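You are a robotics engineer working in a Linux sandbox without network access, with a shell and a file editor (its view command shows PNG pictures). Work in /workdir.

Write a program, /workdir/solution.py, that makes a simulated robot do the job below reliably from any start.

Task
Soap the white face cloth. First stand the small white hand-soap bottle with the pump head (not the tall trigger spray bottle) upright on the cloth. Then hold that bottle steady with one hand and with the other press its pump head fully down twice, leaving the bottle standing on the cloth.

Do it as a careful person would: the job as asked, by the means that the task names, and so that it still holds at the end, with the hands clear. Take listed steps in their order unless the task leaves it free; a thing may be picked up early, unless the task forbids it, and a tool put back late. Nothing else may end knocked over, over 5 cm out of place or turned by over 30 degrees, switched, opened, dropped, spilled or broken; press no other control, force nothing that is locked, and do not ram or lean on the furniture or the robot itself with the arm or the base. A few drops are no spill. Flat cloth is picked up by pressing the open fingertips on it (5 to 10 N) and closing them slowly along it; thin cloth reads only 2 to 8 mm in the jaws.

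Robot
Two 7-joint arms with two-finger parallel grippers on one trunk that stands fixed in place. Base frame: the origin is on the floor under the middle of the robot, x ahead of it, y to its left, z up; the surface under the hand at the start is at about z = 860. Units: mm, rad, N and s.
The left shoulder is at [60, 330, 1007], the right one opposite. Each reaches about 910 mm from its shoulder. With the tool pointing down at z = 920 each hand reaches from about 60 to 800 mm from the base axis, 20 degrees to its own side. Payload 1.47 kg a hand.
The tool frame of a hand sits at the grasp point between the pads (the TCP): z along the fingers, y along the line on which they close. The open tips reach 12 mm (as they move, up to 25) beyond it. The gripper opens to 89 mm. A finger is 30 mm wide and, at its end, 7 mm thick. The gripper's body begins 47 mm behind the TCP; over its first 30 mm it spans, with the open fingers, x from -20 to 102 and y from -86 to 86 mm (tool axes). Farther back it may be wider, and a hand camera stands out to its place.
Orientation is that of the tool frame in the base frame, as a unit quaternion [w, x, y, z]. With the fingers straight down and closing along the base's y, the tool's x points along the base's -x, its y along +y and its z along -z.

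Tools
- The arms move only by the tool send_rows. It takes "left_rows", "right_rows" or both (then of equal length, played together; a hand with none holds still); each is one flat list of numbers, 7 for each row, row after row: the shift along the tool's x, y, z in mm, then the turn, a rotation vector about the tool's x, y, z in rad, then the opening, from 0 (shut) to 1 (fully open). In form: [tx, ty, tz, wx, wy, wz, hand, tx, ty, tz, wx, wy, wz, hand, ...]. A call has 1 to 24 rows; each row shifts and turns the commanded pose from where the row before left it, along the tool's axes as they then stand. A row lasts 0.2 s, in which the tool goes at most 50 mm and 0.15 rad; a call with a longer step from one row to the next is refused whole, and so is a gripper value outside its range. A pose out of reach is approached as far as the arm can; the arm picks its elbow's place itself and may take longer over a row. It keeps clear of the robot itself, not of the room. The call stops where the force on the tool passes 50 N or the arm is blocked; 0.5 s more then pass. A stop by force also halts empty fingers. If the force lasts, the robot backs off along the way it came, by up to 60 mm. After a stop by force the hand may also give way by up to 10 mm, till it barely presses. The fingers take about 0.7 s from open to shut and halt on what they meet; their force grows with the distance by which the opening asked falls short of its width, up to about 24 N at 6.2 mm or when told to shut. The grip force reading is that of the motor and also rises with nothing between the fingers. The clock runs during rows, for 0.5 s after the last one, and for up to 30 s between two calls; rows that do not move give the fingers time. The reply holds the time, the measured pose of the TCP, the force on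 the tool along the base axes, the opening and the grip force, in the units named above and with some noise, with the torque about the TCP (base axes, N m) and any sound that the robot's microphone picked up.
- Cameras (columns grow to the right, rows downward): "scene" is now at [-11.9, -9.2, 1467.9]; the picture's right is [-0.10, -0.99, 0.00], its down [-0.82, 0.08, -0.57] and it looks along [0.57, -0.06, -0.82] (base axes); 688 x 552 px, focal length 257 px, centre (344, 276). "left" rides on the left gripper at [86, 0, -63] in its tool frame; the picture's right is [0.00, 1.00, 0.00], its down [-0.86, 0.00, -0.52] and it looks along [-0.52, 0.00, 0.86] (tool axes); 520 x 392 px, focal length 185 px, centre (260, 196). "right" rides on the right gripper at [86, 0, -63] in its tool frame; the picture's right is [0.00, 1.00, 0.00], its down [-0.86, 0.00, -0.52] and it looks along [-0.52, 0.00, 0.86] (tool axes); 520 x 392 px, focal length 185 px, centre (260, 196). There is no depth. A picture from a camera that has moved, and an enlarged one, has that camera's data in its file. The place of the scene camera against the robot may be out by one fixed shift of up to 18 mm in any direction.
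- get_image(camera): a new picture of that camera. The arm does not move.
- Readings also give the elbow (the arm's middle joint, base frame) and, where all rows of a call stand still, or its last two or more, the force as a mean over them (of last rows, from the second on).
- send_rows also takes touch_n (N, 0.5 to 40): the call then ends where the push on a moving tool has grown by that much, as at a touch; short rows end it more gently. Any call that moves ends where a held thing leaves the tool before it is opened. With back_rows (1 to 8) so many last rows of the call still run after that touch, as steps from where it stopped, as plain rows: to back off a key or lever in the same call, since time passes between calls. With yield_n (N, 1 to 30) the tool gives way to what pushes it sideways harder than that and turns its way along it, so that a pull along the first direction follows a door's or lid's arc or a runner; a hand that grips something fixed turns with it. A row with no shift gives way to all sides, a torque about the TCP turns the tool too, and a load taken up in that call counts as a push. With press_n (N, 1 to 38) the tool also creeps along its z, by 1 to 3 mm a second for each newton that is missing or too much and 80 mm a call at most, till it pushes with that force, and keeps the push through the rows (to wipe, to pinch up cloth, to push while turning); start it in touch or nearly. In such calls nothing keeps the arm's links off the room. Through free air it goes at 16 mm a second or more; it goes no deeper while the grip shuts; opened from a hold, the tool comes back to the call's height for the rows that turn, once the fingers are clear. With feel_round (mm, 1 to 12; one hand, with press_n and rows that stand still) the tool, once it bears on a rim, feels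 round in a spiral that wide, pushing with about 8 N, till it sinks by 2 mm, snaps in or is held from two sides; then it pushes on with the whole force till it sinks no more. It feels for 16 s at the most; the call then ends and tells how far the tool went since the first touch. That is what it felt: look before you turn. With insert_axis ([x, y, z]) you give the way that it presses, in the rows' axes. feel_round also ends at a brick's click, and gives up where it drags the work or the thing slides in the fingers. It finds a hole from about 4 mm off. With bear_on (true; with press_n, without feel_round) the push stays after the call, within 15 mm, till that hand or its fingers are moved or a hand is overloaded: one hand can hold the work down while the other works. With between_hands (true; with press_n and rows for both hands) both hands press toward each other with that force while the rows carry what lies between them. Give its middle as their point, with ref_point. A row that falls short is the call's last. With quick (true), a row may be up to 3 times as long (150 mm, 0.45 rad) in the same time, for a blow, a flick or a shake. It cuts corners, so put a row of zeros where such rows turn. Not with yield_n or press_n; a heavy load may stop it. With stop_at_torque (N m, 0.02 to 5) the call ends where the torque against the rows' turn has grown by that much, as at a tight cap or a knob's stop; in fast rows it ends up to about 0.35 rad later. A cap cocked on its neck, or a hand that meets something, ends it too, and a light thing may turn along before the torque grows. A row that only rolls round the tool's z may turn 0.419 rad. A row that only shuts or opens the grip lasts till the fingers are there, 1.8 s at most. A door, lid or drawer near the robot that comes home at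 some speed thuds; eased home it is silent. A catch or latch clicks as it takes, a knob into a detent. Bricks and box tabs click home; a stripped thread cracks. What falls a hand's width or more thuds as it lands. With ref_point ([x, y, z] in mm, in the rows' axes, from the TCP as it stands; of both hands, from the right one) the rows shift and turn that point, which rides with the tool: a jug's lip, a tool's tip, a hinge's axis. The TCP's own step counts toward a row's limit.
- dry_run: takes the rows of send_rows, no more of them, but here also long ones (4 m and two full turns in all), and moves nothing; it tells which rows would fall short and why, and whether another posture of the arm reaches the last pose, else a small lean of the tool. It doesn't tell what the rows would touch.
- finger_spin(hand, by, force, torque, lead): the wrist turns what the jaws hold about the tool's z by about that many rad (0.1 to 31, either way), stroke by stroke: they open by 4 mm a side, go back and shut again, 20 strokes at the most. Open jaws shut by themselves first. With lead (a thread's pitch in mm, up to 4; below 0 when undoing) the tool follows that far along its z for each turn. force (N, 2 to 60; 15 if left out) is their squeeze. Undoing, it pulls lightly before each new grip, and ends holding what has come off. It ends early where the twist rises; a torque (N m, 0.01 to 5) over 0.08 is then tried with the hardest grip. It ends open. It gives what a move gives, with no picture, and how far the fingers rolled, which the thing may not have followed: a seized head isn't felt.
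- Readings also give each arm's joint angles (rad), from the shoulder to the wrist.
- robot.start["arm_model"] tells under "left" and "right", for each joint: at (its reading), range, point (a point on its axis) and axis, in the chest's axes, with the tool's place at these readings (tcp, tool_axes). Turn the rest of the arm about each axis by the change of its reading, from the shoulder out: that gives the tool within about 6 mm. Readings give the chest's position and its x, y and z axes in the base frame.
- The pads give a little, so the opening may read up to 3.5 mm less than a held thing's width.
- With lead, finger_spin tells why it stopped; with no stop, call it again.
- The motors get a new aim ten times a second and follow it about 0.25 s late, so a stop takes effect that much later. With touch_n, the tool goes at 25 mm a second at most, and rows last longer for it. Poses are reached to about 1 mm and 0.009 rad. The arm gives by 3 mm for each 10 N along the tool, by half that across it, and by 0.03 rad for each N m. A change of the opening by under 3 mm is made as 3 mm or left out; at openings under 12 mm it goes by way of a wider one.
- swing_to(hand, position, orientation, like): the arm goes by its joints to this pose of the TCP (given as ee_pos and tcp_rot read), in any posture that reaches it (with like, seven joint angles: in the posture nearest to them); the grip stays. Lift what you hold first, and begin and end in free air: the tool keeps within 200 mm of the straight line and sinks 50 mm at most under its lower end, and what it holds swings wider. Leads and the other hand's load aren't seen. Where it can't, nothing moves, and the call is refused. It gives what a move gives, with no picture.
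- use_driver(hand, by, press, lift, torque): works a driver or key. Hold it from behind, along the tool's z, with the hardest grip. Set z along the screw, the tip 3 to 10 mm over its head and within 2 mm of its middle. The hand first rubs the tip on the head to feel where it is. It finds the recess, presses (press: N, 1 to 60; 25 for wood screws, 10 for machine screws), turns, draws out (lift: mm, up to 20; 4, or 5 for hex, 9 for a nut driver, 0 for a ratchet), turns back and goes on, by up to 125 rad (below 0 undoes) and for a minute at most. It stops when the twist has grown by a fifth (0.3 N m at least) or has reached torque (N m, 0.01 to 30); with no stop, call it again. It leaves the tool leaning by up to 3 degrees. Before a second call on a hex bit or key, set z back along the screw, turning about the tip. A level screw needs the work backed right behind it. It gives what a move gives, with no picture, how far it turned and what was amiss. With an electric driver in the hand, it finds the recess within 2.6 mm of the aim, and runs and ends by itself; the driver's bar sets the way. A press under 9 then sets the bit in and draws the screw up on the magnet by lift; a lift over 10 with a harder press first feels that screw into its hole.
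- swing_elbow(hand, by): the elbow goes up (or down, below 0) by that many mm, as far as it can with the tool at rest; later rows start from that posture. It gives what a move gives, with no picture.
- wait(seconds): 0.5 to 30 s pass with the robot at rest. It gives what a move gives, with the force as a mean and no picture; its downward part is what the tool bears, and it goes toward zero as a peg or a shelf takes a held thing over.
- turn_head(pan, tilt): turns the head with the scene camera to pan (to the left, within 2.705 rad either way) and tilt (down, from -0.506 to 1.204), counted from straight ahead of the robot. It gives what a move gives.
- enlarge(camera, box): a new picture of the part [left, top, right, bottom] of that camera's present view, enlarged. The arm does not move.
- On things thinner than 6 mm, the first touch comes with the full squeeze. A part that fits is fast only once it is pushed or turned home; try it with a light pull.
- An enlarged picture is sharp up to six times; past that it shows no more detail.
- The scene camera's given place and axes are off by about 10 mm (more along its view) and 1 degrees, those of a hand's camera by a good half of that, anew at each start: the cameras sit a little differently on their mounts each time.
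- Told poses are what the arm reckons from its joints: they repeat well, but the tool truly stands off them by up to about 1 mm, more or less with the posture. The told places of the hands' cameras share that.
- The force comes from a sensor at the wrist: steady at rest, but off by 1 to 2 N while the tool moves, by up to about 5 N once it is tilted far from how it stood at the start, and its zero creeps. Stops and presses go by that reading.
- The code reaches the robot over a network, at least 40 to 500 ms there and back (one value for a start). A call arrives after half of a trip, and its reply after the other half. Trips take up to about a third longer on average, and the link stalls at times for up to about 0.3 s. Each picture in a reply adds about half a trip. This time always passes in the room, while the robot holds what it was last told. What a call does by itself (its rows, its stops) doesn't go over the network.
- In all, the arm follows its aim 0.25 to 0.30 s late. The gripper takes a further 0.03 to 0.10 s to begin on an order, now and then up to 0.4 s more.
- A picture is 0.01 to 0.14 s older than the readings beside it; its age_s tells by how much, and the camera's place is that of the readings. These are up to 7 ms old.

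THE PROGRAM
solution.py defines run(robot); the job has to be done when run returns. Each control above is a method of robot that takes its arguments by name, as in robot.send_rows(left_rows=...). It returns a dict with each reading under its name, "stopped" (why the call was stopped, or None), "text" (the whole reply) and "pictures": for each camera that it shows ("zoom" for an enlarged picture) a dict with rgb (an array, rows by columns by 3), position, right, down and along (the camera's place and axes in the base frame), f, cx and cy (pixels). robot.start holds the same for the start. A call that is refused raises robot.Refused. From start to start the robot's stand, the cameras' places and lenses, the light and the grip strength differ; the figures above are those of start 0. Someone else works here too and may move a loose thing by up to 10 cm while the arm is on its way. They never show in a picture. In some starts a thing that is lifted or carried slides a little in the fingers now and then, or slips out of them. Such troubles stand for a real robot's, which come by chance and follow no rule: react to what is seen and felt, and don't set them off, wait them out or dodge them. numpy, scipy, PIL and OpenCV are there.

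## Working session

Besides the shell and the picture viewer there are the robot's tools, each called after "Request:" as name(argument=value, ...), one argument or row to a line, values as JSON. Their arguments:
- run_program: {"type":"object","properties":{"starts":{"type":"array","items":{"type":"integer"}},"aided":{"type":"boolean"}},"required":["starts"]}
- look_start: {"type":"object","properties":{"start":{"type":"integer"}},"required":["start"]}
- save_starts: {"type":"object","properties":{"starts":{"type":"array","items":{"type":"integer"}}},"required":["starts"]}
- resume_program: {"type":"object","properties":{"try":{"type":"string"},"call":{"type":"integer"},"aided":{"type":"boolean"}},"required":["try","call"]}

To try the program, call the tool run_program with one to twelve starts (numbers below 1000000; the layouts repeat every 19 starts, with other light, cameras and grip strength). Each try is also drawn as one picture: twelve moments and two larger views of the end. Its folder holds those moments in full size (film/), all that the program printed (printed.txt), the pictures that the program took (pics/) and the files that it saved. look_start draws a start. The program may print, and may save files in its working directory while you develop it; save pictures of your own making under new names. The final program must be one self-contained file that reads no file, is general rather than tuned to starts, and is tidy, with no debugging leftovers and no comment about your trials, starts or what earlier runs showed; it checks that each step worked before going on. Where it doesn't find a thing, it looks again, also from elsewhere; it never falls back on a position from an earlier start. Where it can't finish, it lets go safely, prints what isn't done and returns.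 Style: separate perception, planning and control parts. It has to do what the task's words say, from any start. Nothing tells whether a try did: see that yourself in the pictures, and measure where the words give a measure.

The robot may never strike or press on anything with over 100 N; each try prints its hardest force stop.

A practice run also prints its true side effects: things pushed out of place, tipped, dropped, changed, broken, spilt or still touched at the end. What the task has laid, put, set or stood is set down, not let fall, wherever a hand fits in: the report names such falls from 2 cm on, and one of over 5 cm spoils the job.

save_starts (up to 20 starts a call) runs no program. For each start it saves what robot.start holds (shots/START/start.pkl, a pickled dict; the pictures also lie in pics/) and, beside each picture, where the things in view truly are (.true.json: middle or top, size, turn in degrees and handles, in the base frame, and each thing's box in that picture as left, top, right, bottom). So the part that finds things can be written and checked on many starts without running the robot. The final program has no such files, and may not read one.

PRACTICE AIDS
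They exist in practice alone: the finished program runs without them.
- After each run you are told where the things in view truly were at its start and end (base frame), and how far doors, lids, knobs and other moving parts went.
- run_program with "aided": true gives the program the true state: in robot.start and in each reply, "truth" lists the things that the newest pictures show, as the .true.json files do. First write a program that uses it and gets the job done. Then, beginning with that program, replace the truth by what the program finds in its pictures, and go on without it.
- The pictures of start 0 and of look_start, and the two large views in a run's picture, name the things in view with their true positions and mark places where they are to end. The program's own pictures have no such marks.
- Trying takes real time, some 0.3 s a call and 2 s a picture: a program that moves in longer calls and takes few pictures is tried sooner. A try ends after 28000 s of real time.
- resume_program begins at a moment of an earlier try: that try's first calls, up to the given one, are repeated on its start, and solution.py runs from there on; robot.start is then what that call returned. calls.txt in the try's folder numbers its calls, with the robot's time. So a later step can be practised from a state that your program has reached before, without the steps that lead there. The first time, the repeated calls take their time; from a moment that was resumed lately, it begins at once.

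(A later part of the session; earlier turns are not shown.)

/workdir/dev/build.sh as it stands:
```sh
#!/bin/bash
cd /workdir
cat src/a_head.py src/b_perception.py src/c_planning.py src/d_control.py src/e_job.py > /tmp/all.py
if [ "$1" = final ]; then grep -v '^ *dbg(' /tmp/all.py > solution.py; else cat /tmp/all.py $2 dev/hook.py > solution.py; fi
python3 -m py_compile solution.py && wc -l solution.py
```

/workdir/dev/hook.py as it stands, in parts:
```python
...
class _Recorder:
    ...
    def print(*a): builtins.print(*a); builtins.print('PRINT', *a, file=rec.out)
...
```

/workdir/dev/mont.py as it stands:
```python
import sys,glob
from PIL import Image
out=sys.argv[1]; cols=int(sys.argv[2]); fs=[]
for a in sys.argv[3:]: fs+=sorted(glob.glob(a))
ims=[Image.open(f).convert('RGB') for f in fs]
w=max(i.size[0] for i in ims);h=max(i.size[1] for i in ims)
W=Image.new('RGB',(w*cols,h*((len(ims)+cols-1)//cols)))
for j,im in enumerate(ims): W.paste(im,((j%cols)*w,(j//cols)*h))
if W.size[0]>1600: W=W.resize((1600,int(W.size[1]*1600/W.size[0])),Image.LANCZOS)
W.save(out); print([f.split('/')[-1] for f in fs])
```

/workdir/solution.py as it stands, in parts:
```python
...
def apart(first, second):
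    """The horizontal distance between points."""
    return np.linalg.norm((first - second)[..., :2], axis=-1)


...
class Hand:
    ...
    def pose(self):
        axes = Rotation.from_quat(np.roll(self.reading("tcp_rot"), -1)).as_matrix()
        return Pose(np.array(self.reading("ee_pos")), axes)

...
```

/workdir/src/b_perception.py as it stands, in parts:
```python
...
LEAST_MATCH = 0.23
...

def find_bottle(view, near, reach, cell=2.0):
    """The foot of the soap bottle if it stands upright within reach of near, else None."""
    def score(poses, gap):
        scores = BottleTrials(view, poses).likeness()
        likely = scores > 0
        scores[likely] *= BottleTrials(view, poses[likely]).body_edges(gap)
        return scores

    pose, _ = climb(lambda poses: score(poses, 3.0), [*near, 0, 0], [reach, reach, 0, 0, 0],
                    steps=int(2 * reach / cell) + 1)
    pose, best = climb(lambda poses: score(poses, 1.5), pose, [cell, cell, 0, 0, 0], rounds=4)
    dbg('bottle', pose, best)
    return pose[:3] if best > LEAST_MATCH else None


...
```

```bash
cd /workdir; grep -n "def find_bottle" -A16 src/b_perception.py; python3 - <<'EOF'
p='src/b_perception.py'; s=open(p).read()
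old='''    """The foot of the soap bottle if it stands upright within reach of near, else None."""
'''
new='''    """The foot of the soap bottle if it stands upright within reach of near, else None.

    Right at near a fainter match will do, as the pale body has weak edges against the cloth.
    """
'''
assert old in s; s=s.replace(old,new)
i=s.index('def find_bottle'); j=s.index('    return pose[:3] if best > LEAST_MATCH else None',i)
s=s[:j]+'''    least = LEAST_MATCH / 2 if apart(pose[:3], near) < 8 else LEAST_MATCH
    return pose[:3] if best > least else None'''+s[j+len('    return pose[:3] if best > LEAST_MATCH else None'):]
open(p,'w').write(s)
EOF
dev/build.sh final; grep -n "def find_bottle" -A19 solution.py; python3 -m pyflakes solution.py 2>&1 | head; awk 'length>100' solution.py | wc -l; grep -nE "open\(|pickle|dbg|truth|sleep" solution.py
```

```text
182:def find_bottle(view, near, reach, cell=2.0):
183-    """The foot of the soap bottle if it stands upright within reach of near, else None."""
184-    def score(poses, gap):
185-        scores = BottleTrials(view, poses).likeness()
186-        likely = scores > 0
187-        scores[likely] *= BottleTrials(view, poses[likely]).body_edges(gap)
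188-        return scores
189-
190-    pose, _ = climb(lambda poses: score(poses, 3.0), [*near, 0, 0], [reach, reach, 0, 0, 0],
191-                    steps=int(2 * reach / cell) + 1)
192-    pose, best = climb(lambda poses: score(poses, 1.5), pose, [cell, cell, 0, 0, 0], rounds=4)
193-    dbg('bottle', pose, best)
194-    return pose[:3] if best > LEAST_MATCH else None
195-
196-
197-def bottle_axis(view, foot):
198-    """The direction of the bottle's axis, from a close view."""
1002 solution.py
262:def find_bottle(view, near, reach, cell=2.0):
263-    """The foot of the soap bottle if it stands upright within reach of near, else None.
264-
265-    Right at near a fainter match will do, as the pale body has weak edges against the cloth.
266-    """
267-    def score(poses, gap):
268-        scores = BottleTrials(view, poses).likeness()
269-        likely = scores > 0
270-        scores[likely] *= BottleTrials(view, poses[likely]).body_edges(gap)
271-        return scores
272-
273-    pose, _ = climb(lambda poses: score(poses, 3.0), [*near, 0, 0], [reach, reach, 0, 0, 0],
274-                    steps=int(2 * reach / cell) + 1)
275-    pose, best = climb(lambda poses: score(poses, 1.5), pose, [cell, cell, 0, 0, 0], rounds=4)
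276-    least = LEAST_MATCH / 2 if apart(pose[:3], near) < 8 else LEAST_MATCH
277-    return pose[:3] if best > least else None
278-
279-
280-def bottle_axis(view, foot):
281-    """The direction of the bottle's axis, from a close view."""
python3.13: No module named pyflakes
0
```

Request:
run_program(
  starts=[200,201,202,203,204,205,206,207,208,209,210,211],
  aided=false,
)

```text
start 200: the program ran to its end; ended at 177 s after 111 calls; force stops 0; side effects: none; picture: runs/015_start200/film.png
truly, at the start (base frame, mm): hand soap bottle middle [748.0, -372.0, 924.0], turned -117.0 degrees; face cloth middle [433.0, -282.0, 863.0], its own corners [[340.0, -185.0, 863.0], [334.0, -369.0, 864.0], [520.0, -376.0, 863.0], [525.0, -192.0, 863.0]], 100% lying open; soap pump middle [747.0, -372.0, 1003.0], slid to -0.0 (shut 0.0, open 9.0); lighter button middle [597.0, -91.0, 884.0], slid to -0.0 (shut 0.0, open 5.0); candle lighter middle [599.0, -71.0, 870.0], turned 86.0 degrees; small dish middle [605.0, -445.0, 875.0], turned -90.0 degrees; bath oil cap middle [739.0, -441.0, 975.0], turned -125.0 degrees
truly, at the end (base frame, mm): hand soap bottle middle [438.0, -288.0, 928.0], turned 58.0 degrees; face cloth middle [433.0, -282.0, 863.0], its own corners [[340.0, -185.0, 863.0], [334.0, -369.0, 864.0], [520.0, -376.0, 863.0], [525.0, -192.0, 863.0]], 100% lying open; soap pump middle [440.0, -289.0, 1007.0], slid to -0.0 (shut 0.0, open 9.0); small dish middle [605.0, -445.0, 875.0], turned -90.0 degrees; plastic scraper middle [594.0, -285.0, 867.0], turned -86.0 degrees; bath oil cap middle [739.0, -441.0, 975.0], turned -125.0 degrees; mouthwash cap middle [765.0, -320.0, 970.0], turned -130.0 degrees
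truly, parts that move: soap pump slides from 0 (shut) to 9 (open) mm: -0 at the start, -0 to 9 on the way, -0 at the end; lighter button slides from 0 (shut) to 5 (open) mm: -0 at the start, -0 to -0 on the way, -0 at the end; lighter safety slide slides from 0 (shut) to 10 (open) mm: 0 at the start, 0 to 0 on the way, 0 at the end; floss lid turns from 0 (shut) to 120 (open) degrees: -0 at the start, -0 to -0 on the way, -0 at the end; cool shot button slides from 0 (shut) to 4 (open) mm: -0 at the start, -0 to -0 on the way, -0 at the end; top vanity drawer slides from 0 (shut) to 615 (open) mm: 0 at the start, 0 to 0 on the way, 0 at the end; hair dryer switch slides from 0 (shut) to 28 (open) mm: 0 at the start, 0 to 0 on the way, 0 at the end; corner cabinet drawer slides from 0 (shut) to 615 (open) mm: 0 at the start, 0 to 0 on the way, 0 at the end

start 201: the program ran to its end; ended at 198 s after 123 calls; force stops 0; side effects: none; picture: runs/015_start201/film.png
truly, at the start (base frame, mm): hand soap bottle middle [648.0, -323.0, 924.0], turned -117.0 degrees; face cloth middle [333.0, -232.0, 863.0], its own corners [[240.0, -135.0, 863.0], [234.0, -319.0, 864.0], [420.0, -326.0, 863.0], [425.0, -142.0, 863.0]], 100% lying open; soap pump middle [647.0, -322.0, 1003.0], slid to -0.0 (shut 0.0, open 9.0); lighter button middle [497.0, -41.0, 884.0], slid to -0.0 (shut 0.0, open 5.0); candle lighter middle [499.0, -21.0, 870.0], turned 86.0 degrees
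truly, at the end (base frame, mm): hand soap bottle middle [331.0, -234.0, 928.0], turned 67.0 degrees; face cloth middle [333.0, -232.0, 863.0], its own corners [[240.0, -135.0, 863.0], [234.0, -319.0, 864.0], [420.0, -326.0, 863.0], [425.0, -142.0, 863.0]], 100% lying open; soap pump middle [332.0, -234.0, 1007.0], slid to -0.0 (shut 0.0, open 9.0); bath oil cap middle [639.0, -391.0, 975.0], turned -125.0 degrees; small dish middle [505.0, -395.0, 875.0], turned -90.0 degrees; mouthwash cap middle [665.0, -270.0, 970.0], turned -130.0 degrees; bath oil bottle middle [639.0, -391.0, 919.0], turned -125.0 degrees; plastic scraper middle [494.0, -235.0, 867.0], turned -86.0 degrees; hair dryer middle [566.0, -639.0, 883.0], turned -90.0 degrees; mouthwash bottle middle [665.0, -270.0, 918.0], turned -130.0 degrees; spray bottle trigger middle [735.0, 160.0, 1085.0], turned to -0.0 degrees (shut 0.0, open 20.0); sponge middle [630.0, 250.0, 876.0]
truly, parts that move: soap pump slides from 0 (shut) to 9 (open) mm: -0 at the start, -0 to 9 on the way, -0 at the end; lighter button slides from 0 (shut) to 5 (open) mm: -0 at the start, -0 to -0 on the way, -0 at the end; spray bottle trigger turns from 0 (shut) to 20 (open) degrees: -0 at the start, -0 to -0 on the way, -0 at the end; lighter safety slide slides from 0 (shut) to 10 (open) mm: 0 at the start, 0 to 0 on the way, 0 at the end; floss lid turns from 0 (shut) to 120 (open) degrees: -0 at the start, -0 to -0 on the way, -0 at the end; top vanity drawer slides from 0 (shut) to 615 (open) mm: 0 at the start, 0 to 0 on the way, 0 at the end; cool shot button slides from 0 (shut) to 4 (open) mm: -0 at the start, -0 to -0 on the way, -0 at the end; hair dryer switch slides from 0 (shut) to 28 (open) mm: 0 at the start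, 0 to 0 on the way, 0 at the end

start 202: the program ran to its end; ended at 213 s after 120 calls; force stops 0; side effects: none; picture: runs/015_start202/film.png
truly, at the start (base frame, mm): hand soap bottle middle [698.0, -172.0, 924.0], turned -117.0 degrees; face cloth middle [383.0, -82.0, 863.0], its own corners [[290.0, 15.0, 863.0], [284.0, -169.0, 864.0], [470.0, -176.0, 863.0], [475.0, 8.0, 863.0]], 100% lying open; soap pump middle [697.0, -172.0, 1003.0], slid to -0.0 (shut 0.0, open 9.0); lighter button middle [547.0, 109.0, 884.0], slid to -0.0 (shut 0.0, open 5.0); candle lighter middle [549.0, 129.0, 870.0], turned 86.0 degrees; plastic scraper middle [544.0, -85.0, 867.0], turned -86.0 degrees; small dish middle [555.0, -245.0, 875.0], turned -90.0 degrees
truly, at the end (base frame, mm): hand soap bottle middle [386.0, -84.0, 928.0], turned -161.0 degrees; face cloth middle [383.0, -82.0, 863.0], its own corners [[290.0, 15.0, 863.0], [284.0, -169.0, 864.0], [470.0, -176.0, 863.0], [475.0, 8.0, 863.0]], 100% lying open; soap pump middle [386.0, -83.0, 1007.0], slid to -0.0 (shut 0.0, open 9.0); hair dryer middle [616.0, -489.0, 883.0], turned -90.0 degrees; hair dryer plug middle [600.0, -688.0, 1053.0], turned -180.0 degrees; small dish middle [555.0, -245.0, 875.0], turned -90.0 degrees; bath oil cap middle [689.0, -241.0, 975.0], turned -125.0 degrees; spray bottle trigger middle [784.0, 310.0, 1085.0], turned to -0.0 degrees (shut 0.0, open 20.0); candle snuffer middle [613.0, 240.0, 877.0], turned 88.0 degrees; sponge middle [680.0, 400.0, 876.0]; bath oil bottle middle [689.0, -241.0, 919.0], turned -125.0 degrees
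truly, parts that move: soap pump slides from 0 (shut) to 9 (open) mm: -0 at the start, -0 to 9 on the way, -0 at the end; lighter button slides from 0 (shut) to 5 (open) mm: -0 at the start, -0 to -0 on the way, -0 at the end; spray bottle trigger turns from 0 (shut) to 20 (open) degrees: -0 at the start, -0 to -0 on the way, -0 at the end; floss lid turns from 0 (shut) to 120 (open) degrees: -0 at the start, -0 to -0 on the way, -0 at the end; lighter safety slide slides from 0 (shut) to 10 (open) mm: 0 at the start, 0 to 0 on the way, 0 at the end; top vanity drawer slides from 0 (shut) to 615 (open) mm: 0 at the start, 0 to 0 on the way, 0 at the end; cool shot button slides from 0 (shut) to 4 (open) mm: -0 at the start, -0 to -0 on the way, -0 at the end; hair dryer switch slides from 0 (shut) to 28 (open) mm: 0 at the start, 0 to 0 on the way, 0 at the end
Setback: the soap bottle does not stand where it was expected.

start 203: the program ran to its end; ended at 192 s after 113 calls; force stops 0; side effects: none; picture: runs/015_start203/film.png
truly, at the start (base frame, mm): hand soap bottle middle [748.0, -223.0, 924.0], turned -117.0 degrees; face cloth middle [433.0, -132.0, 863.0], its own corners [[340.0, -35.0, 863.0], [334.0, -219.0, 864.0], [520.0, -226.0, 863.0], [525.0, -42.0, 863.0]], 100% lying open; soap pump middle [747.0, -222.0, 1003.0], slid to -0.0 (shut 0.0, open 9.0); lighter button middle [597.0, 59.0, 884.0], slid to -0.0 (shut 0.0, open 5.0); candle lighter middle [599.0, 78.0, 870.0], turned 86.0 degrees; candle lid middle [745.0, 25.0, 923.0], turned -90.0 degrees; candle snuffer middle [663.0, 190.0, 877.0], turned 88.0 degrees; plastic scraper middle [594.0, -135.0, 867.0], turned -86.0 degrees; jar candle middle [745.0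, 25.0, 893.0], turned -90.0 degrees; tealight holder middle [750.0, 135.0, 873.0], turned -90.0 degrees; spray bottle trigger middle [835.0, 260.0, 1085.0], turned to -0.0 degrees (shut 0.0, open 20.0); mouthwash cap middle [765.0, -170.0, 970.0], turned -130.0 degrees
truly, at the end (base frame, mm): hand soap bottle middle [432.0, -132.0, 928.0], turned 67.0 degrees; face cloth middle [433.0, -132.0, 863.0], its own corners [[340.0, -35.0, 863.0], [334.0, -219.0, 864.0], [520.0, -226.0, 863.0], [525.0, -42.0, 863.0]], 100% lying open; soap pump middle [433.0, -133.0, 1007.0], slid to -0.0 (shut 0.0, open 9.0); small dish middle [605.0, -295.0, 875.0], turned -90.0 degrees; hair dryer middle [666.0, -540.0, 883.0], turned -90.0 degrees; bath oil cap middle [739.0, -291.0, 975.0], turned -125.0 degrees; hair dryer plug middle [650.0, -738.0, 1053.0], turned 180.0 degrees
truly, parts that move: soap pump slides from 0 (shut) to 9 (open) mm: -0 at the start, -0 to 9 on the way, -0 at the end; lighter button slides from 0 (shut) to 5 (open) mm: -0 at the start, -0 to -0 on the way, -0 at the end; spray bottle trigger turns from 0 (shut) to 20 (open) degrees: -0 at the start, -0 to -0 on the way, -0 at the end; floss lid turns from 0 (shut) to 120 (open) degrees: -0 at the start, -0 to -0 on the way, -0 at the end; cool shot button slides from 0 (shut) to 4 (open) mm: -0 at the start, -0 to -0 on the way, -0 at the end; hair dryer switch slides from 0 (shut) to 28 (open) mm: 0 at the start, 0 to 0 on the way, 0 at the end; lighter safety slide slides from 0 (shut) to 10 (open) mm: 0 at the start, 0 to 0 on the way, 0 at the end; corner cabinet drawer slides from 0 (shut) to 615 (open) mm: 0 at the start, 0 to 0 on the way, 0 at the end

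start 204: the program ran to its end; ended at 158 s after 113 calls; force stops 0; side effects: none; picture: runs/015_start204/film.png
truly, at the start (base frame, mm): hand soap bottle middle [698.0, -273.0, 924.0], turned -117.0 degrees; face cloth middle [383.0, -182.0, 863.0], its own corners [[290.0, -85.0, 863.0], [284.0, -269.0, 864.0], [470.0, -276.0, 863.0], [475.0, -92.0, 863.0]], 100% lying open; soap pump middle [697.0, -272.0, 1003.0], slid to -0.0 (shut 0.0, open 9.0); lighter button middle [547.0, 9.0, 884.0], slid to -0.0 (shut 0.0, open 5.0); candle lighter middle [549.0, 29.0, 870.0], turned 86.0 degrees; plastic scraper middle [544.0, -185.0, 867.0], turned -86.0 degrees; candle lid middle [695.0, -25.0, 923.0], turned -90.0 degrees; candle snuffer middle [613.0, 140.0, 877.0], turned 88.0 degrees; jar candle middle [695.0, -25.0, 893.0], turned -90.0 degrees; mouthwash cap middle [715.0, -220.0, 970.0], turned -130.0 degrees; tealight holder middle [700.0, 85.0, 873.0], turned -90.0 degrees; small dish middle [555.0, -345.0, 875.0], turned -90.0 degrees
truly, at the end (base frame, mm): hand soap bottle middle [387.0, -192.0, 928.0], turned 68.0 degrees; face cloth middle [383.0, -182.0, 863.0], its own corners [[290.0, -85.0, 863.0], [284.0, -269.0, 864.0], [470.0, -276.0, 863.0], [475.0, -92.0, 863.0]], 100% lying open; soap pump middle [389.0, -192.0, 1007.0], slid to -0.0 (shut 0.0, open 9.0); bath oil cap middle [689.0, -341.0, 975.0], turned -125.0 degrees; small dish middle [555.0, -345.0, 875.0], turned -90.0 degrees; hair dryer middle [616.0, -589.0, 883.0], turned -90.0 degrees; bath oil bottle middle [689.0, -341.0, 919.0], turned -125.0 degrees; plastic scraper middle [544.0, -185.0, 867.0], turned -86.0 degrees; mouthwash cap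 middle [715.0, -220.0, 970.0], turned -130.0 degrees; spray bottle trigger middle [785.0, 210.0, 1085.0], turned to -0.0 degrees (shut 0.0, open 20.0); sponge middle [680.0, 300.0, 876.0]
truly, parts that move: soap pump slides from 0 (shut) to 9 (open) mm: -0 at the start, -0 to 9 on the way, -0 at the end; lighter button slides from 0 (shut) to 5 (open) mm: -0 at the start, -0 to -0 on the way, -0 at the end; spray bottle trigger turns from 0 (shut) to 20 (open) degrees: -0 at the start, -0 to -0 on the way, -0 at the end; floss lid turns from 0 (shut) to 120 (open) degrees: -0 at the start, -0 to -0 on the way, -0 at the end; cool shot button slides from 0 (shut) to 4 (open) mm: -0 at the start, -0 to -0 on the way, -0 at the end; lighter safety slide slides from 0 (shut) to 10 (open) mm: 0 at the start, 0 to 0 on the way, 0 at the end; top vanity drawer slides from 0 (shut) to 615 (open) mm: 0 at the start, 0 to 0 on the way, 0 at the end; hair dryer switch slides from 0 (shut) to 28 (open) mm: 0 at the start, 0 to 0 on the way, 0 at the end

start 205: the program ran to its end; ended at 222 s after 131 calls; force stops 0; side effects: none; picture: runs/015_start205/film.png
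truly, at the start (base frame, mm): hand soap bottle middle [748.0, -372.0, 924.0], turned -117.0 degrees; face cloth middle [433.0, -282.0, 863.0], its own corners [[340.0, -185.0, 863.0], [334.0, -369.0, 864.0], [520.0, -376.0, 863.0], [525.0, -192.0, 863.0]], 100% lying open; soap pump middle [747.0, -372.0, 1003.0], slid to -0.0 (shut 0.0, open 9.0); small dish middle [605.0, -445.0, 875.0], turned -90.0 degrees; lighter button middle [597.0, -91.0, 884.0], slid to -0.0 (shut 0.0, open 5.0); bath oil cap middle [739.0, -441.0, 975.0], turned -125.0 degrees; plastic scraper middle [594.0, -285.0, 867.0], turned -86.0 degrees
truly, at the end (base frame, mm): hand soap bottle middle [436.0, -291.0, 928.0], turned 56.0 degrees; face cloth middle [433.0, -282.0, 863.0], its own corners [[340.0, -185.0, 863.0], [334.0, -369.0, 864.0], [520.0, -376.0, 863.0], [525.0, -192.0, 863.0]], 100% lying open; soap pump middle [438.0, -292.0, 1007.0], slid to -0.0 (shut 0.0, open 9.0); small dish middle [605.0, -445.0, 875.0], turned -90.0 degrees; plastic scraper middle [594.0, -285.0, 867.0], turned -86.0 degrees; bath oil cap middle [739.0, -441.0, 975.0], turned -125.0 degrees; mouthwash cap middle [765.0, -320.0, 970.0], turned -130.0 degrees
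truly, parts that move: soap pump slides from 0 (shut) to 9 (open) mm: -0 at the start, -0 to 9 on the way, -0 at the end; lighter button slides from 0 (shut) to 5 (open) mm: -0 at the start, -0 to -0 on the way, -0 at the end; lighter safety slide slides from 0 (shut) to 10 (open) mm: 0 at the start, 0 to 0 on the way, 0 at the end; floss lid turns from 0 (shut) to 120 (open) degrees: -0 at the start, -0 to -0 on the way, -0 at the end; cool shot button slides from 0 (shut) to 4 (open) mm: -0 at the start, -0 to -0 on the way, -0 at the end; hair dryer switch slides from 0 (shut) to 28 (open) mm: 0 at the start, 0 to 0 on the way, 0 at the end; top vanity drawer slides from 0 (shut) to 615 (open) mm: 0 at the start, 0 to 0 on the way, 0 at the end; corner cabinet drawer slides from 0 (shut) to 615 (open) mm: 0 at the start, 0 to 0 on the way, 0 at the end

start 206: the program ran to its end; ended at 192 s after 123 calls; force stops 0; side effects: none; picture: runs/015_start206/film.png
truly, at the start (base frame, mm): hand soap bottle middle [648.0, -323.0, 924.0], turned -117.0 degrees; face cloth middle [333.0, -232.0, 863.0], its own corners [[240.0, -135.0, 863.0], [234.0, -319.0, 864.0], [420.0, -326.0, 863.0], [425.0, -142.0, 863.0]], 100% lying open; soap pump middle [647.0, -322.0, 1003.0], slid to -0.0 (shut 0.0, open 9.0); lighter button middle [497.0, -41.0, 884.0], slid to -0.0 (shut 0.0, open 5.0); candle lighter middle [499.0, -21.0, 870.0], turned 86.0 degrees; small dish middle [505.0, -395.0, 875.0], turned -90.0 degrees; plastic scraper middle [494.0, -235.0, 867.0], turned -86.0 degrees; bath oil cap middle [639.0, -391.0, 975.0], turned -125.0 degrees; candle snuffer middle [563.0, 90.0, 877.0], turned 88.0 degrees; candle lid middle [645.0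, -75.0, 923.0], turned -90.0 degrees; mouthwash cap middle [665.0, -270.0, 970.0], turned -130.0 degrees; bath oil bottle middle [639.0, -391.0, 919.0], turned -125.0 degrees; jar candle middle [645.0, -75.0, 893.0], turned -90.0 degrees; mouthwash bottle middle [665.0, -270.0, 918.0], turned -130.0 degrees
truly, at the end (base frame, mm): hand soap bottle middle [334.0, -232.0, 928.0], turned 65.0 degrees; face cloth middle [333.0, -232.0, 863.0], its own corners [[240.0, -135.0, 863.0], [234.0, -319.0, 864.0], [420.0, -326.0, 863.0], [425.0, -142.0, 863.0]], 100% lying open; soap pump middle [336.0, -233.0, 1007.0], slid to -0.0 (shut 0.0, open 9.0); bath oil cap middle [639.0, -391.0, 975.0], turned -125.0 degrees; small dish middle [505.0, -395.0, 875.0], turned -90.0 degrees; mouthwash cap middle [665.0, -270.0, 970.0], turned -130.0 degrees; bath oil bottle middle [639.0, -391.0, 919.0], turned -125.0 degrees; plastic scraper middle [494.0, -235.0, 867.0], turned -86.0 degrees; mouthwash bottle middle [665.0, -270.0, 918.0], turned -130.0 degrees; hair dryer middle [566.0, -639.0, 883.0], turned -90.0 degrees; spray bottle trigger middle [735.0, 160.0, 1085.0], turned to -0.0 degrees (shut 0.0, open 20.0); sponge middle [630.0, 250.0, 876.0]
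truly, parts that move: soap pump slides from 0 (shut) to 9 (open) mm: -0 at the start, -0 to 9 on the way, -0 at the end; lighter button slides from 0 (shut) to 5 (open) mm: -0 at the start, -0 to -0 on the way, -0 at the end; spray bottle trigger turns from 0 (shut) to 20 (open) degrees: -0 at the start, -0 to -0 on the way, -0 at the end; lighter safety slide slides from 0 (shut) to 10 (open) mm: 0 at the start, 0 to 0 on the way, 0 at the end; floss lid turns from 0 (shut) to 120 (open) degrees: -0 at the start, -0 to -0 on the way, -0 at the end; cool shot button slides from 0 (shut) to 4 (open) mm: -0 at the start, -0 to -0 on the way, -0 at the end; top vanity drawer slides from 0 (shut) to 615 (open) mm: 0 at the start, 0 to 0 on the way, 0 at the end; hair dryer switch slides from 0 (shut) to 28 (open) mm: 0 at the start, 0 to 0 on the way, 0 at the end

start 207: the program ran to its end; ended at 196 s after 133 calls; force stops 0; side effects: none; picture: runs/015_start207/film.png
truly, at the start (base frame, mm): hand soap bottle middle [698.0, -173.0, 924.0], turned -117.0 degrees; face cloth middle [383.0, -82.0, 863.0], its own corners [[290.0, 15.0, 863.0], [284.0, -169.0, 864.0], [470.0, -176.0, 863.0], [475.0, 8.0, 863.0]], 100% lying open; soap pump middle [697.0, -172.0, 1003.0], slid to -0.0 (shut 0.0, open 9.0); small dish middle [555.0, -245.0, 875.0], turned -90.0 degrees; lighter button middle [547.0, 109.0, 884.0], slid to -0.0 (shut 0.0, open 5.0); candle lighter middle [549.0, 129.0, 870.0], turned 86.0 degrees
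truly, at the end (base frame, mm): hand soap bottle middle [387.0, -84.0, 928.0], turned 63.0 degrees; face cloth middle [383.0, -82.0, 863.0], its own corners [[290.0, 15.0, 863.0], [284.0, -169.0, 864.0], [470.0, -176.0, 863.0], [475.0, 8.0, 863.0]], 100% lying open; soap pump middle [389.0, -85.0, 1007.0], slid to -0.0 (shut 0.0, open 9.0); hair dryer middle [616.0, -489.0, 883.0], turned -90.0 degrees; hair dryer plug middle [600.0, -688.0, 1053.0], turned 180.0 degrees; small dish middle [555.0, -245.0, 875.0], turned -90.0 degrees; bath oil cap middle [689.0, -241.0, 975.0], turned -125.0 degrees; spray bottle trigger middle [785.0, 310.0, 1085.0], turned to -0.0 degrees (shut 0.0, open 20.0); candle snuffer middle [613.0, 240.0, 877.0], turned 88.0 degrees; sponge middle [680.0, 400.0, 876.0]; bath oil bottle middle [689.0, -241.0, 919.0], turned -125.0 degrees
truly, parts that move: soap pump slides from 0 (shut) to 9 (open) mm: -0 at the start, -0 to 9 on the way, -0 at the end; lighter button slides from 0 (shut) to 5 (open) mm: -0 at the start, -0 to -0 on the way, -0 at the end; spray bottle trigger turns from 0 (shut) to 20 (open) degrees: -0 at the start, -0 to -0 on the way, -0 at the end; floss lid turns from 0 (shut) to 120 (open) degrees: -0 at the start, -0 to -0 on the way, -0 at the end; lighter safety slide slides from 0 (shut) to 10 (open) mm: 0 at the start, 0 to 0 on the way, 0 at the end; top vanity drawer slides from 0 (shut) to 615 (open) mm: 0 at the start, 0 to 0 on the way, 0 at the end; cool shot button slides from 0 (shut) to 4 (open) mm: -0 at the start, -0 to -0 on the way, -0 at the end; hair dryer switch slides from 0 (shut) to 28 (open) mm: 0 at the start, 0 to 0 on the way, 0 at the end

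start 208: the program ran to its end; ended at 180 s after 114 calls; force stops 0; side effects: none; picture: runs/015_start208/film.png
truly, at the start (base frame, mm): hand soap bottle middle [748.0, -223.0, 924.0], turned -117.0 degrees; face cloth middle [433.0, -132.0, 863.0], its own corners [[340.0, -35.0, 863.0], [334.0, -219.0, 864.0], [520.0, -226.0, 863.0], [525.0, -42.0, 863.0]], 100% lying open; soap pump middle [747.0, -222.0, 1003.0], slid to -0.0 (shut 0.0, open 9.0); lighter button middle [597.0, 59.0, 884.0], slid to -0.0 (shut 0.0, open 5.0); candle lighter middle [599.0, 78.0, 870.0], turned 86.0 degrees; plastic scraper middle [594.0, -135.0, 867.0], turned -86.0 degrees
truly, at the end (base frame, mm): hand soap bottle middle [436.0, -137.0, 928.0], turned 68.0 degrees; face cloth middle [433.0, -132.0, 863.0], its own corners [[340.0, -35.0, 863.0], [334.0, -219.0, 864.0], [520.0, -226.0, 863.0], [525.0, -42.0, 863.0]], 100% lying open; soap pump middle [438.0, -138.0, 1007.0], slid to -0.0 (shut 0.0, open 9.0); small dish middle [605.0, -295.0, 875.0], turned -90.0 degrees; hair dryer middle [666.0, -540.0, 883.0], turned -90.0 degrees; bath oil cap middle [739.0, -291.0, 975.0], turned -125.0 degrees; hair dryer plug middle [650.0, -738.0, 1053.0], turned 180.0 degrees
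truly, parts that move: soap pump slides from 0 (shut) to 9 (open) mm: -0 at the start, -0 to 9 on the way, -0 at the end; lighter button slides from 0 (shut) to 5 (open) mm: -0 at the start, -0 to -0 on the way, -0 at the end; floss lid turns from 0 (shut) to 120 (open) degrees: -0 at the start, -0 to -0 on the way, -0 at the end; cool shot button slides from 0 (shut) to 4 (open) mm: -0 at the start, -0 to -0 on the way, -0 at the end; lighter safety slide slides from 0 (shut) to 10 (open) mm: 0 at the start, 0 to 0 on the way, 0 at the end; top vanity drawer slides from 0 (shut) to 615 (open) mm: 0 at the start, 0 to 0 on the way, 0 at the end; hair dryer switch slides from 0 (shut) to 28 (open) mm: 0 at the start, 0 to 0 on the way, 0 at the end; corner cabinet drawer slides from 0 (shut) to 615 (open) mm: 0 at the start, 0 to 0 on the way, 0 at the end

start 209: the program ran to its end; ended at 196 s after 111 calls; force stops 0; side effects: none; picture: runs/015_start209/film.png
truly, at the start (base frame, mm): hand soap bottle middle [648.0, -272.0, 924.0], turned -117.0 degrees; face cloth middle [333.0, -182.0, 863.0], its own corners [[240.0, -85.0, 863.0], [234.0, -269.0, 864.0], [420.0, -276.0, 863.0], [425.0, -92.0, 863.0]], 100% lying open; soap pump middle [647.0, -272.0, 1003.0], slid to -0.0 (shut 0.0, open 9.0); lighter button middle [497.0, 9.0, 884.0], slid to -0.0 (shut 0.0, open 5.0); candle lighter middle [499.0, 29.0, 870.0], turned 86.0 degrees; candle lid middle [645.0, -25.0, 923.0], turned -90.0 degrees; plastic scraper middle [494.0, -185.0, 867.0], turned -86.0 degrees; candle snuffer middle [563.0, 140.0, 877.0], turned 88.0 degrees; jar candle middle [645.0, -25.0, 893.0], turned -90.0 degrees; mouthwash cap middle [665.0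, -220.0, 970.0], turned -130.0 degrees; tealight holder middle [650.0, 85.0, 873.0], turned -90.0 degrees; spray bottle trigger middle [734.0, 210.0, 1085.0], turned to -0.0 degrees (shut 0.0, open 20.0); mouthwash bottle middle [665.0, -220.0, 918.0], turned -130.0 degrees; spray bottle middle [725.0, 175.0, 995.0], turned -105.0 degrees; top vanity drawer middle [501.0, 30.0, 742.0], slid to 0.0 (shut 0.0, open 615.0)
truly, at the end (base frame, mm): hand soap bottle middle [338.0, -188.0, 928.0], turned 57.0 degrees; face cloth middle [333.0, -182.0, 863.0], its own corners [[240.0, -85.0, 863.0], [234.0, -269.0, 864.0], [420.0, -276.0, 863.0], [425.0, -92.0, 863.0]], 100% lying open; soap pump middle [340.0, -189.0, 1007.0], slid to -0.0 (shut 0.0, open 9.0); bath oil cap middle [639.0, -341.0, 975.0], turned -125.0 degrees; small dish middle [505.0, -345.0, 875.0], turned -90.0 degrees; bath oil bottle middle [639.0, -341.0, 919.0], turned -125.0 degrees; hair dryer middle [566.0, -589.0, 883.0], turned -90.0 degrees; mouthwash cap middle [665.0, -220.0, 970.0], turned -130.0 degrees; spray bottle trigger middle [734.0, 210.0, 1085.0], turned to -0.0 degrees (shut 0.0, open 20.0); sponge middle [630.0, 300.0, 876.0]; plastic scraper middle [494.0, -185.0, 867.0], turned -86.0 degrees; hair dryer plug middle [550.0, -788.0, 1053.0], turned -180.0 degrees; mouthwash bottle middle [665.0, -220.0, 918.0], turned -130.0 degrees; electric toothbrush middle [750.0, 375.0, 967.0], turned -90.0 degrees
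truly, parts that move: soap pump slides from 0 (shut) to 9 (open) mm: -0 at the start, -0 to 9 on the way, -0 at the end; lighter button slides from 0 (shut) to 5 (open) mm: -0 at the start, -0 to -0 on the way, -0 at the end; spray bottle trigger turns from 0 (shut) to 20 (open) degrees: -0 at the start, -0 to -0 on the way, -0 at the end; top vanity drawer slides from 0 (shut) to 615 (open) mm: 0 at the start, 0 to 0 on the way, 0 at the end; floss lid turns from 0 (shut) to 120 (open) degrees: -0 at the start, -0 to -0 on the way, -0 at the end; lighter safety slide slides from 0 (shut) to 10 (open) mm: 0 at the start, 0 to 0 on the way, 0 at the end; cool shot button slides from 0 (shut) to 4 (open) mm: -0 at the start, -0 to -0 on the way, -0 at the end; hair dryer switch slides from 0 (shut) to 28 (open) mm: 0 at the start, 0 to 0 on the way, 0 at the end

start 210: the program ran to its end; ended at 168 s after 115 calls; force stops 0; side effects: none; picture: runs/015_start210/film.png
truly, at the start (base frame, mm): hand soap bottle middle [648.0, -372.0, 924.0], turned -117.0 degrees; face cloth middle [333.0, -282.0, 863.0], its own corners [[240.0, -185.0, 863.0], [234.0, -369.0, 864.0], [420.0, -376.0, 863.0], [425.0, -192.0, 863.0]], 100% lying open; soap pump middle [647.0, -372.0, 1003.0], slid to -0.0 (shut 0.0, open 9.0); lighter button middle [497.0, -91.0, 884.0], slid to -0.0 (shut 0.0, open 5.0); candle lighter middle [499.0, -71.0, 870.0], turned 86.0 degrees; candle snuffer middle [563.0, 40.0, 877.0], turned 88.0 degrees; small dish middle [505.0, -445.0, 875.0], turned -90.0 degrees; candle lid middle [645.0, -125.0, 923.0], turned -90.0 degrees; plastic scraper middle [494.0, -285.0, 867.0], turned -86.0 degrees; bath oil cap middle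 [639.0, -441.0, 975.0], turned -125.0 degrees; jar candle middle [645.0, -125.0, 893.0], turned -90.0 degrees; tealight holder middle [650.0, -15.0, 873.0], turned -90.0 degrees
truly, at the end (base frame, mm): hand soap bottle middle [332.0, -282.0, 928.0], turned 63.0 degrees; face cloth middle [333.0, -282.0, 863.0], its own corners [[240.0, -185.0, 863.0], [234.0, -369.0, 864.0], [420.0, -376.0, 863.0], [425.0, -192.0, 863.0]], 100% lying open; soap pump middle [333.0, -283.0, 1007.0], slid to -0.0 (shut 0.0, open 9.0); bath oil cap middle [639.0, -441.0, 975.0], turned -125.0 degrees; small dish middle [505.0, -445.0, 875.0], turned -90.0 degrees; mouthwash cap middle [665.0, -320.0, 970.0], turned -130.0 degrees; plastic scraper middle [494.0, -285.0, 867.0], turned -86.0 degrees; bath oil bottle middle [639.0, -441.0, 919.0], turned -125.0 degrees; mouthwash bottle middle [665.0, -320.0, 918.0], turned -130.0 degrees; lighter safety slide middle [494.0, -141.0, 882.0], slid to 0.0 (shut 0.0, open 10.0)
truly, parts that move: soap pump slides from 0 (shut) to 9 (open) mm: -0 at the start, -0 to 9 on the way, -0 at the end; lighter button slides from 0 (shut) to 5 (open) mm: -0 at the start, -0 to -0 on the way, -0 at the end; lighter safety slide slides from 0 (shut) to 10 (open) mm: 0 at the start, 0 to 0 on the way, 0 at the end; floss lid turns from 0 (shut) to 120 (open) degrees: -0 at the start, -0 to -0 on the way, -0 at the end; cool shot button slides from 0 (shut) to 4 (open) mm: -0 at the start, -0 to -0 on the way, -0 at the end; top vanity drawer slides from 0 (shut) to 615 (open) mm: 0 at the start, 0 to 0 on the way, 0 at the end; hair dryer switch slides from 0 (shut) to 28 (open) mm: 0 at the start, 0 to 0 on the way, 0 at the end; corner cabinet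 drawer slides from 0 (shut) to 615 (open) mm: 0 at the start, 0 to 0 on the way, 0 at the end

start 211: the program ran to its end; ended at 167 s after 125 calls; force stops 0; side effects: none; picture: runs/015_start211/film.png
truly, at the start (base frame, mm): hand soap bottle middle [698.0, -272.0, 924.0], turned -117.0 degrees; face cloth middle [383.0, -182.0, 863.0], its own corners [[290.0, -85.0, 863.0], [284.0, -269.0, 864.0], [470.0, -276.0, 863.0], [475.0, -92.0, 863.0]], 100% lying open; soap pump middle [697.0, -272.0, 1003.0], slid to -0.0 (shut 0.0, open 9.0); lighter button middle [547.0, 9.0, 884.0], slid to -0.0 (shut 0.0, open 5.0); candle lighter middle [549.0, 29.0, 870.0], turned 86.0 degrees; plastic scraper middle [544.0, -185.0, 867.0], turned -86.0 degrees
truly, at the end (base frame, mm): hand soap bottle middle [383.0, -186.0, 928.0], turned 71.0 degrees; face cloth middle [383.0, -182.0, 863.0], its own corners [[290.0, -85.0, 863.0], [284.0, -269.0, 864.0], [470.0, -276.0, 863.0], [475.0, -92.0, 863.0]], 100% lying open; soap pump middle [385.0, -187.0, 1007.0], slid to -0.0 (shut 0.0, open 9.0); bath oil cap middle [689.0, -341.0, 975.0], turned -125.0 degrees; small dish middle [555.0, -345.0, 875.0], turned -90.0 degrees; hair dryer middle [616.0, -589.0, 883.0], turned -90.0 degrees; bath oil bottle middle [689.0, -341.0, 919.0], turned -125.0 degrees; plastic scraper middle [544.0, -185.0, 867.0], turned -86.0 degrees; mouthwash cap middle [715.0, -220.0, 970.0], turned -130.0 degrees; spray bottle trigger middle [784.0, 210.0, 1085.0], turned to -0.0 degrees (shut 0.0, open 20.0); sponge middle [680.0, 300.0, 876.0]
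truly, parts that move: soap pump slides from 0 (shut) to 9 (open) mm: -0 at the start, -0 to 9 on the way, -0 at the end; lighter button slides from 0 (shut) to 5 (open) mm: -0 at the start, -0 to -0 on the way, -0 at the end; spray bottle trigger turns from 0 (shut) to 20 (open) degrees: -0 at the start, -0 to -0 on the way, -0 at the end; floss lid turns from 0 (shut) to 120 (open) degrees: -0 at the start, -0 to -0 on the way, -0 at the end; cool shot button slides from 0 (shut) to 4 (open) mm: -0 at the start, -0 to -0 on the way, -0 at the end; lighter safety slide slides from 0 (shut) to 10 (open) mm: 0 at the start, 0 to 0 on the way, 0 at the end; top vanity drawer slides from 0 (shut) to 615 (open) mm: 0 at the start, 0 to 0 on the way, 0 at the end; hair dryer switch slides from 0 (shut) to 28 (open) mm: 0 at the start, 0 to 0 on the way, 0 at the end
```

```bash
cd /workdir; sed -n 62,120p runs/015_start202/calls.txt | cut -c1-260; ls runs/015_start202 runs/015_start202/pics/*.png | tail -22
```

```text
62 104.1 s send_rows
63 104.5 s get_image
64 107.8 s send_rows
65 108.2 s get_image
66 111.5 s send_rows
67 111.9 s get_image
68 115.1 s send_rows
69 115.4 s get_image
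70 118.1 s send_rows
71 119.7 s send_rows
72 122.2 s send_rows
73 122.6 s get_image
74 124.8 s send_rows
75 126.0 s swing_to
76 127.1 s send_rows
77 127.5 s get_image
78 130.2 s swing_to
79 131.8 s send_rows
80 132.2 s get_image
81 133.9 s turn_head
82 134.3 s get_image
83 140.8 s swing_to
84 142.5 s send_rows
85 148.0 s swing_to
86 148.4 s get_image
87 149.0 s get_image
88 151.0 s send_rows
89 151.4 s get_image
90 153.2 s send_rows
91 153.6 s get_image
92 156.4 s send_rows
93 158.5 s send_rows
94 160.8 s send_rows
95 164.9 s send_rows
96 167.2 s send_rows
97 168.6 s send_rows
98 169.9 s send_rows
99 171.2 s send_rows
100 172.6 s send_rows
101 174.3 s send_rows
102 175.4 s send_rows
103 179.6 s send_rows
104 182.0 s send_rows
105 183.3 s send_rows
106 184.7 s send_rows
107 186.0 s send_rows
108 187.5 s send_rows
109 189.2 s send_rows
110 191.1 s send_rows
111 192.7 s send_rows
112 195.2 s send_rows
113 200.6 s swing_to
114 201.7 s send_rows
115 202.1 s get_image
116 208.1 s swing_to
117 209.9 s send_rows
118 210.2 s get_image
119 212.1 s turn_head
120 212.4 s get_image
runs/015_start202/pics/080_right.png
runs/015_start202/pics/082_right.png
runs/015_start202/pics/085_right.png
runs/015_start202/pics/090_right.png
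runs/015_start202/pics/094_left.png
runs/015_start202/pics/098_right.png
runs/015_start202/pics/100_scene.png
runs/015_start202/pics/105_left.png
runs/015_start202/pics/106_right.png
runs/015_start202/pics/109_left.png
runs/015_start202/pics/111_left.png
runs/015_start202/pics/140_left.png
runs/015_start202/pics/143_right.png
runs/015_start202/pics/146_scene.png

runs/015_start202:
calls.txt
film
film.png
pics
printed.txt
solution.py
```

View /workdir/runs/015_start202/film.png

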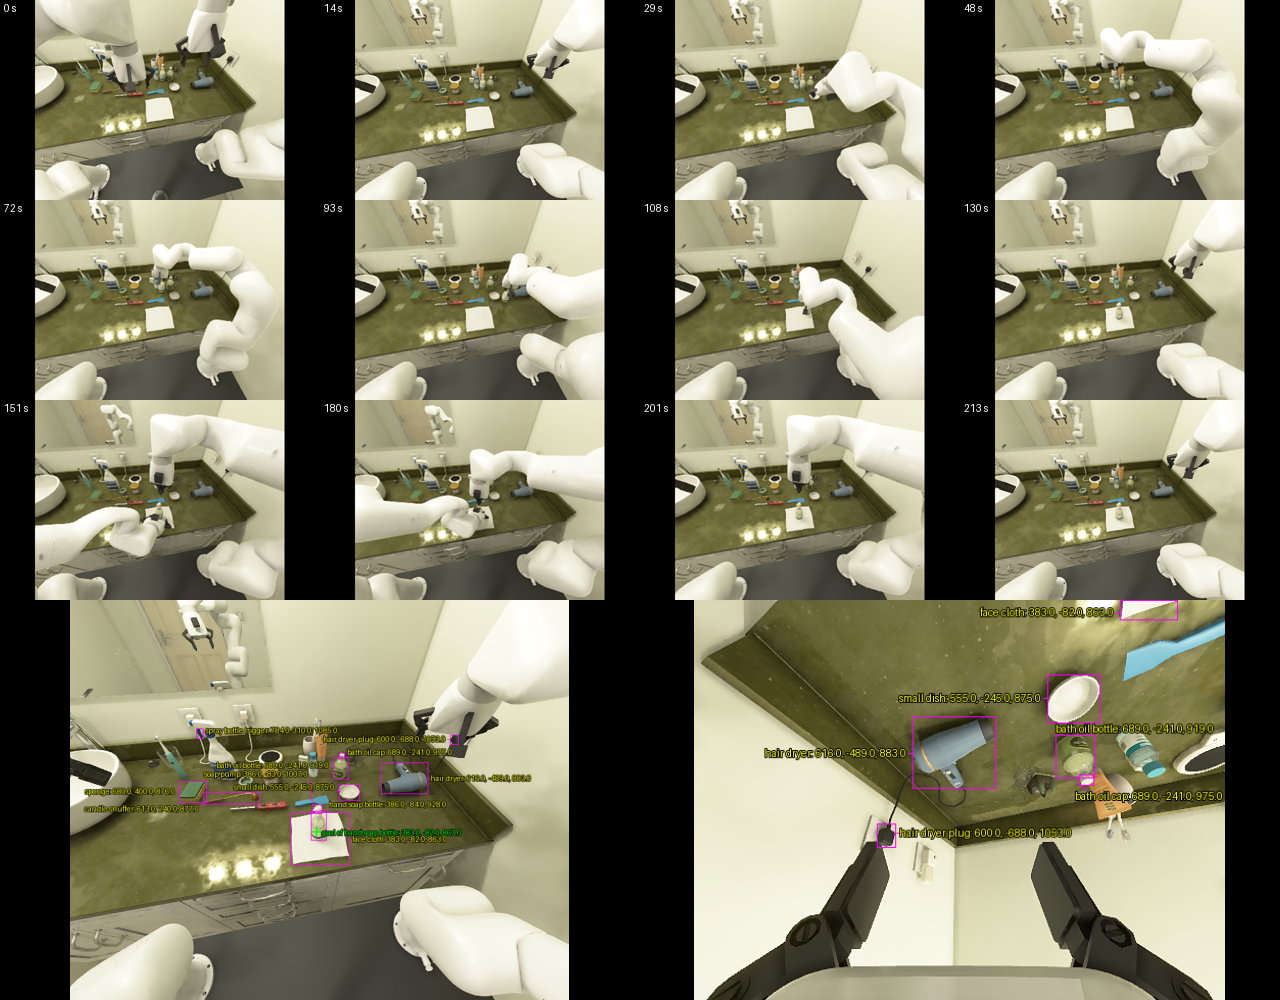

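```bash
cd /workdir; python3 dev/mont.py /tmp/m.png 2 runs/015_start202/pics/0{80,82,85,90}_right.png; cat runs/015_start202/pics/090_right.json
```

```text
['080_right.png', '082_right.png', '085_right.png', '090_right.png']
{"position": [329.9, 36.5, 1084.8], "right": [0.9023, 0.431, 0.001], "down": [0.2705, -0.5679, 0.7774], "along": [0.3356, -0.7013, -0.6289], "f": 185.3, "cx": 260.0, "cy": 196.0, "age_s": 0.025}
```

View /tmp/m.png

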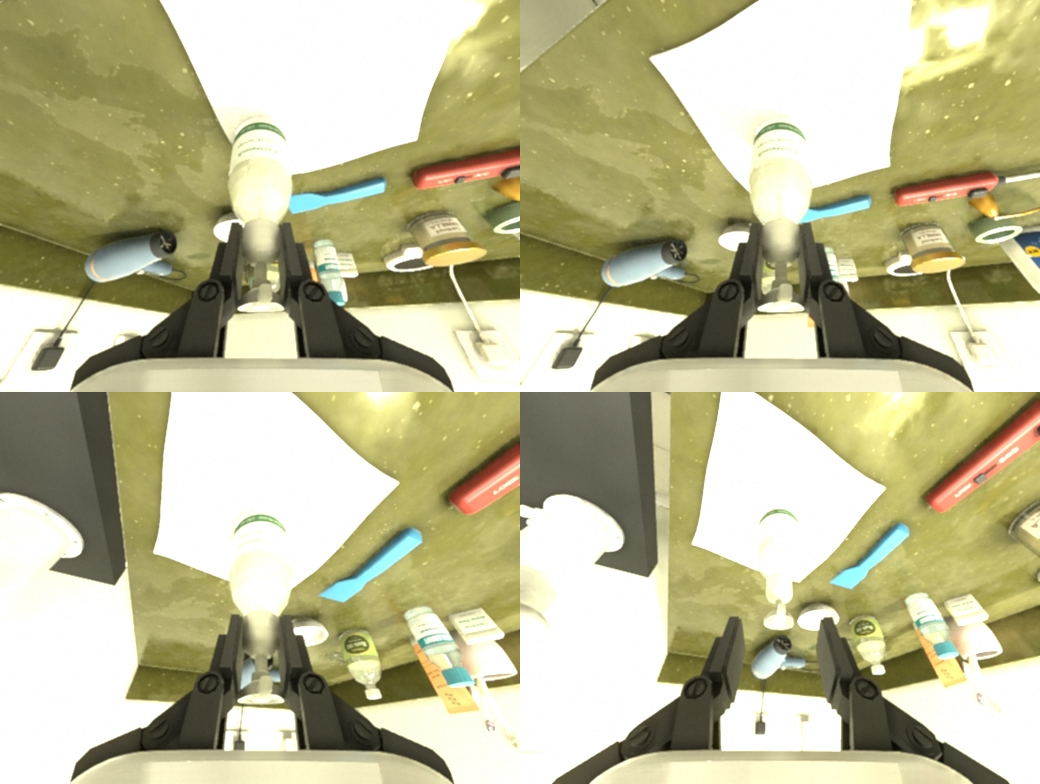

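```bash
cd /workdir; cat > dev/t16.py <<'EOF'
import glob,numpy as np,re
from PIL import Image
seen={}
for d in sorted(glob.glob('runs/*_start*'))+sorted(glob.glob('shots/*')):
    s=int(re.search(r'(\d+)$',d).group(1))
    if s in seen: continue
    try: ims={c:np.array(Image.open(f'{d}/pics/000_{c}.png').convert('RGB')) for c in('left','right','scene')}
    except Exception as e: continue
    seen[s]=[np.median(ims[c][372:388,200:320].reshape(-1,3),0) for c in('left','right')]+[np.median(ims['scene'].reshape(-1,3),0)]+[d]
for c in range(3):
    v=sorted((int(x[c].mean()),s) for s,x in seen.items()); print(['left','right','scene'][c],len(v),v[:4],v[len(v)//2],v[-7:])
print(seen[202])
EOF
python3 dev/t16.py; python3 dev/mont.py /tmp/m.png 4 $(for s in 200 201 202 203 204 205 206 207 208 209 210 211; do ls runs/015_start$s/pics/*_left.png | tail -2 | head -1; done) >/dev/null
```

```text
left 51 [(150, 3), (150, 111), (150, 209), (151, 107)] (201, 208) [(235, 202), (236, 15), (237, 113), (237, 116), (239, 106), (241, 122), (242, 100)]
right 51 [(129, 210), (131, 200), (147, 105), (148, 107)] (199, 201) [(233, 124), (238, 16), (238, 112), (240, 113), (245, 11), (251, 122), (253, 202)]
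scene 51 [(105, 121), (117, 114), (119, 201), (121, 112)] (148, 115) [(166, 110), (167, 100), (169, 205), (174, 116), (176, 105), (186, 11), (186, 124)]
[array([250., 243., 213.]), array([255., 255., 250.]), array([182., 173., 139.]), 'runs/015_start202']
```

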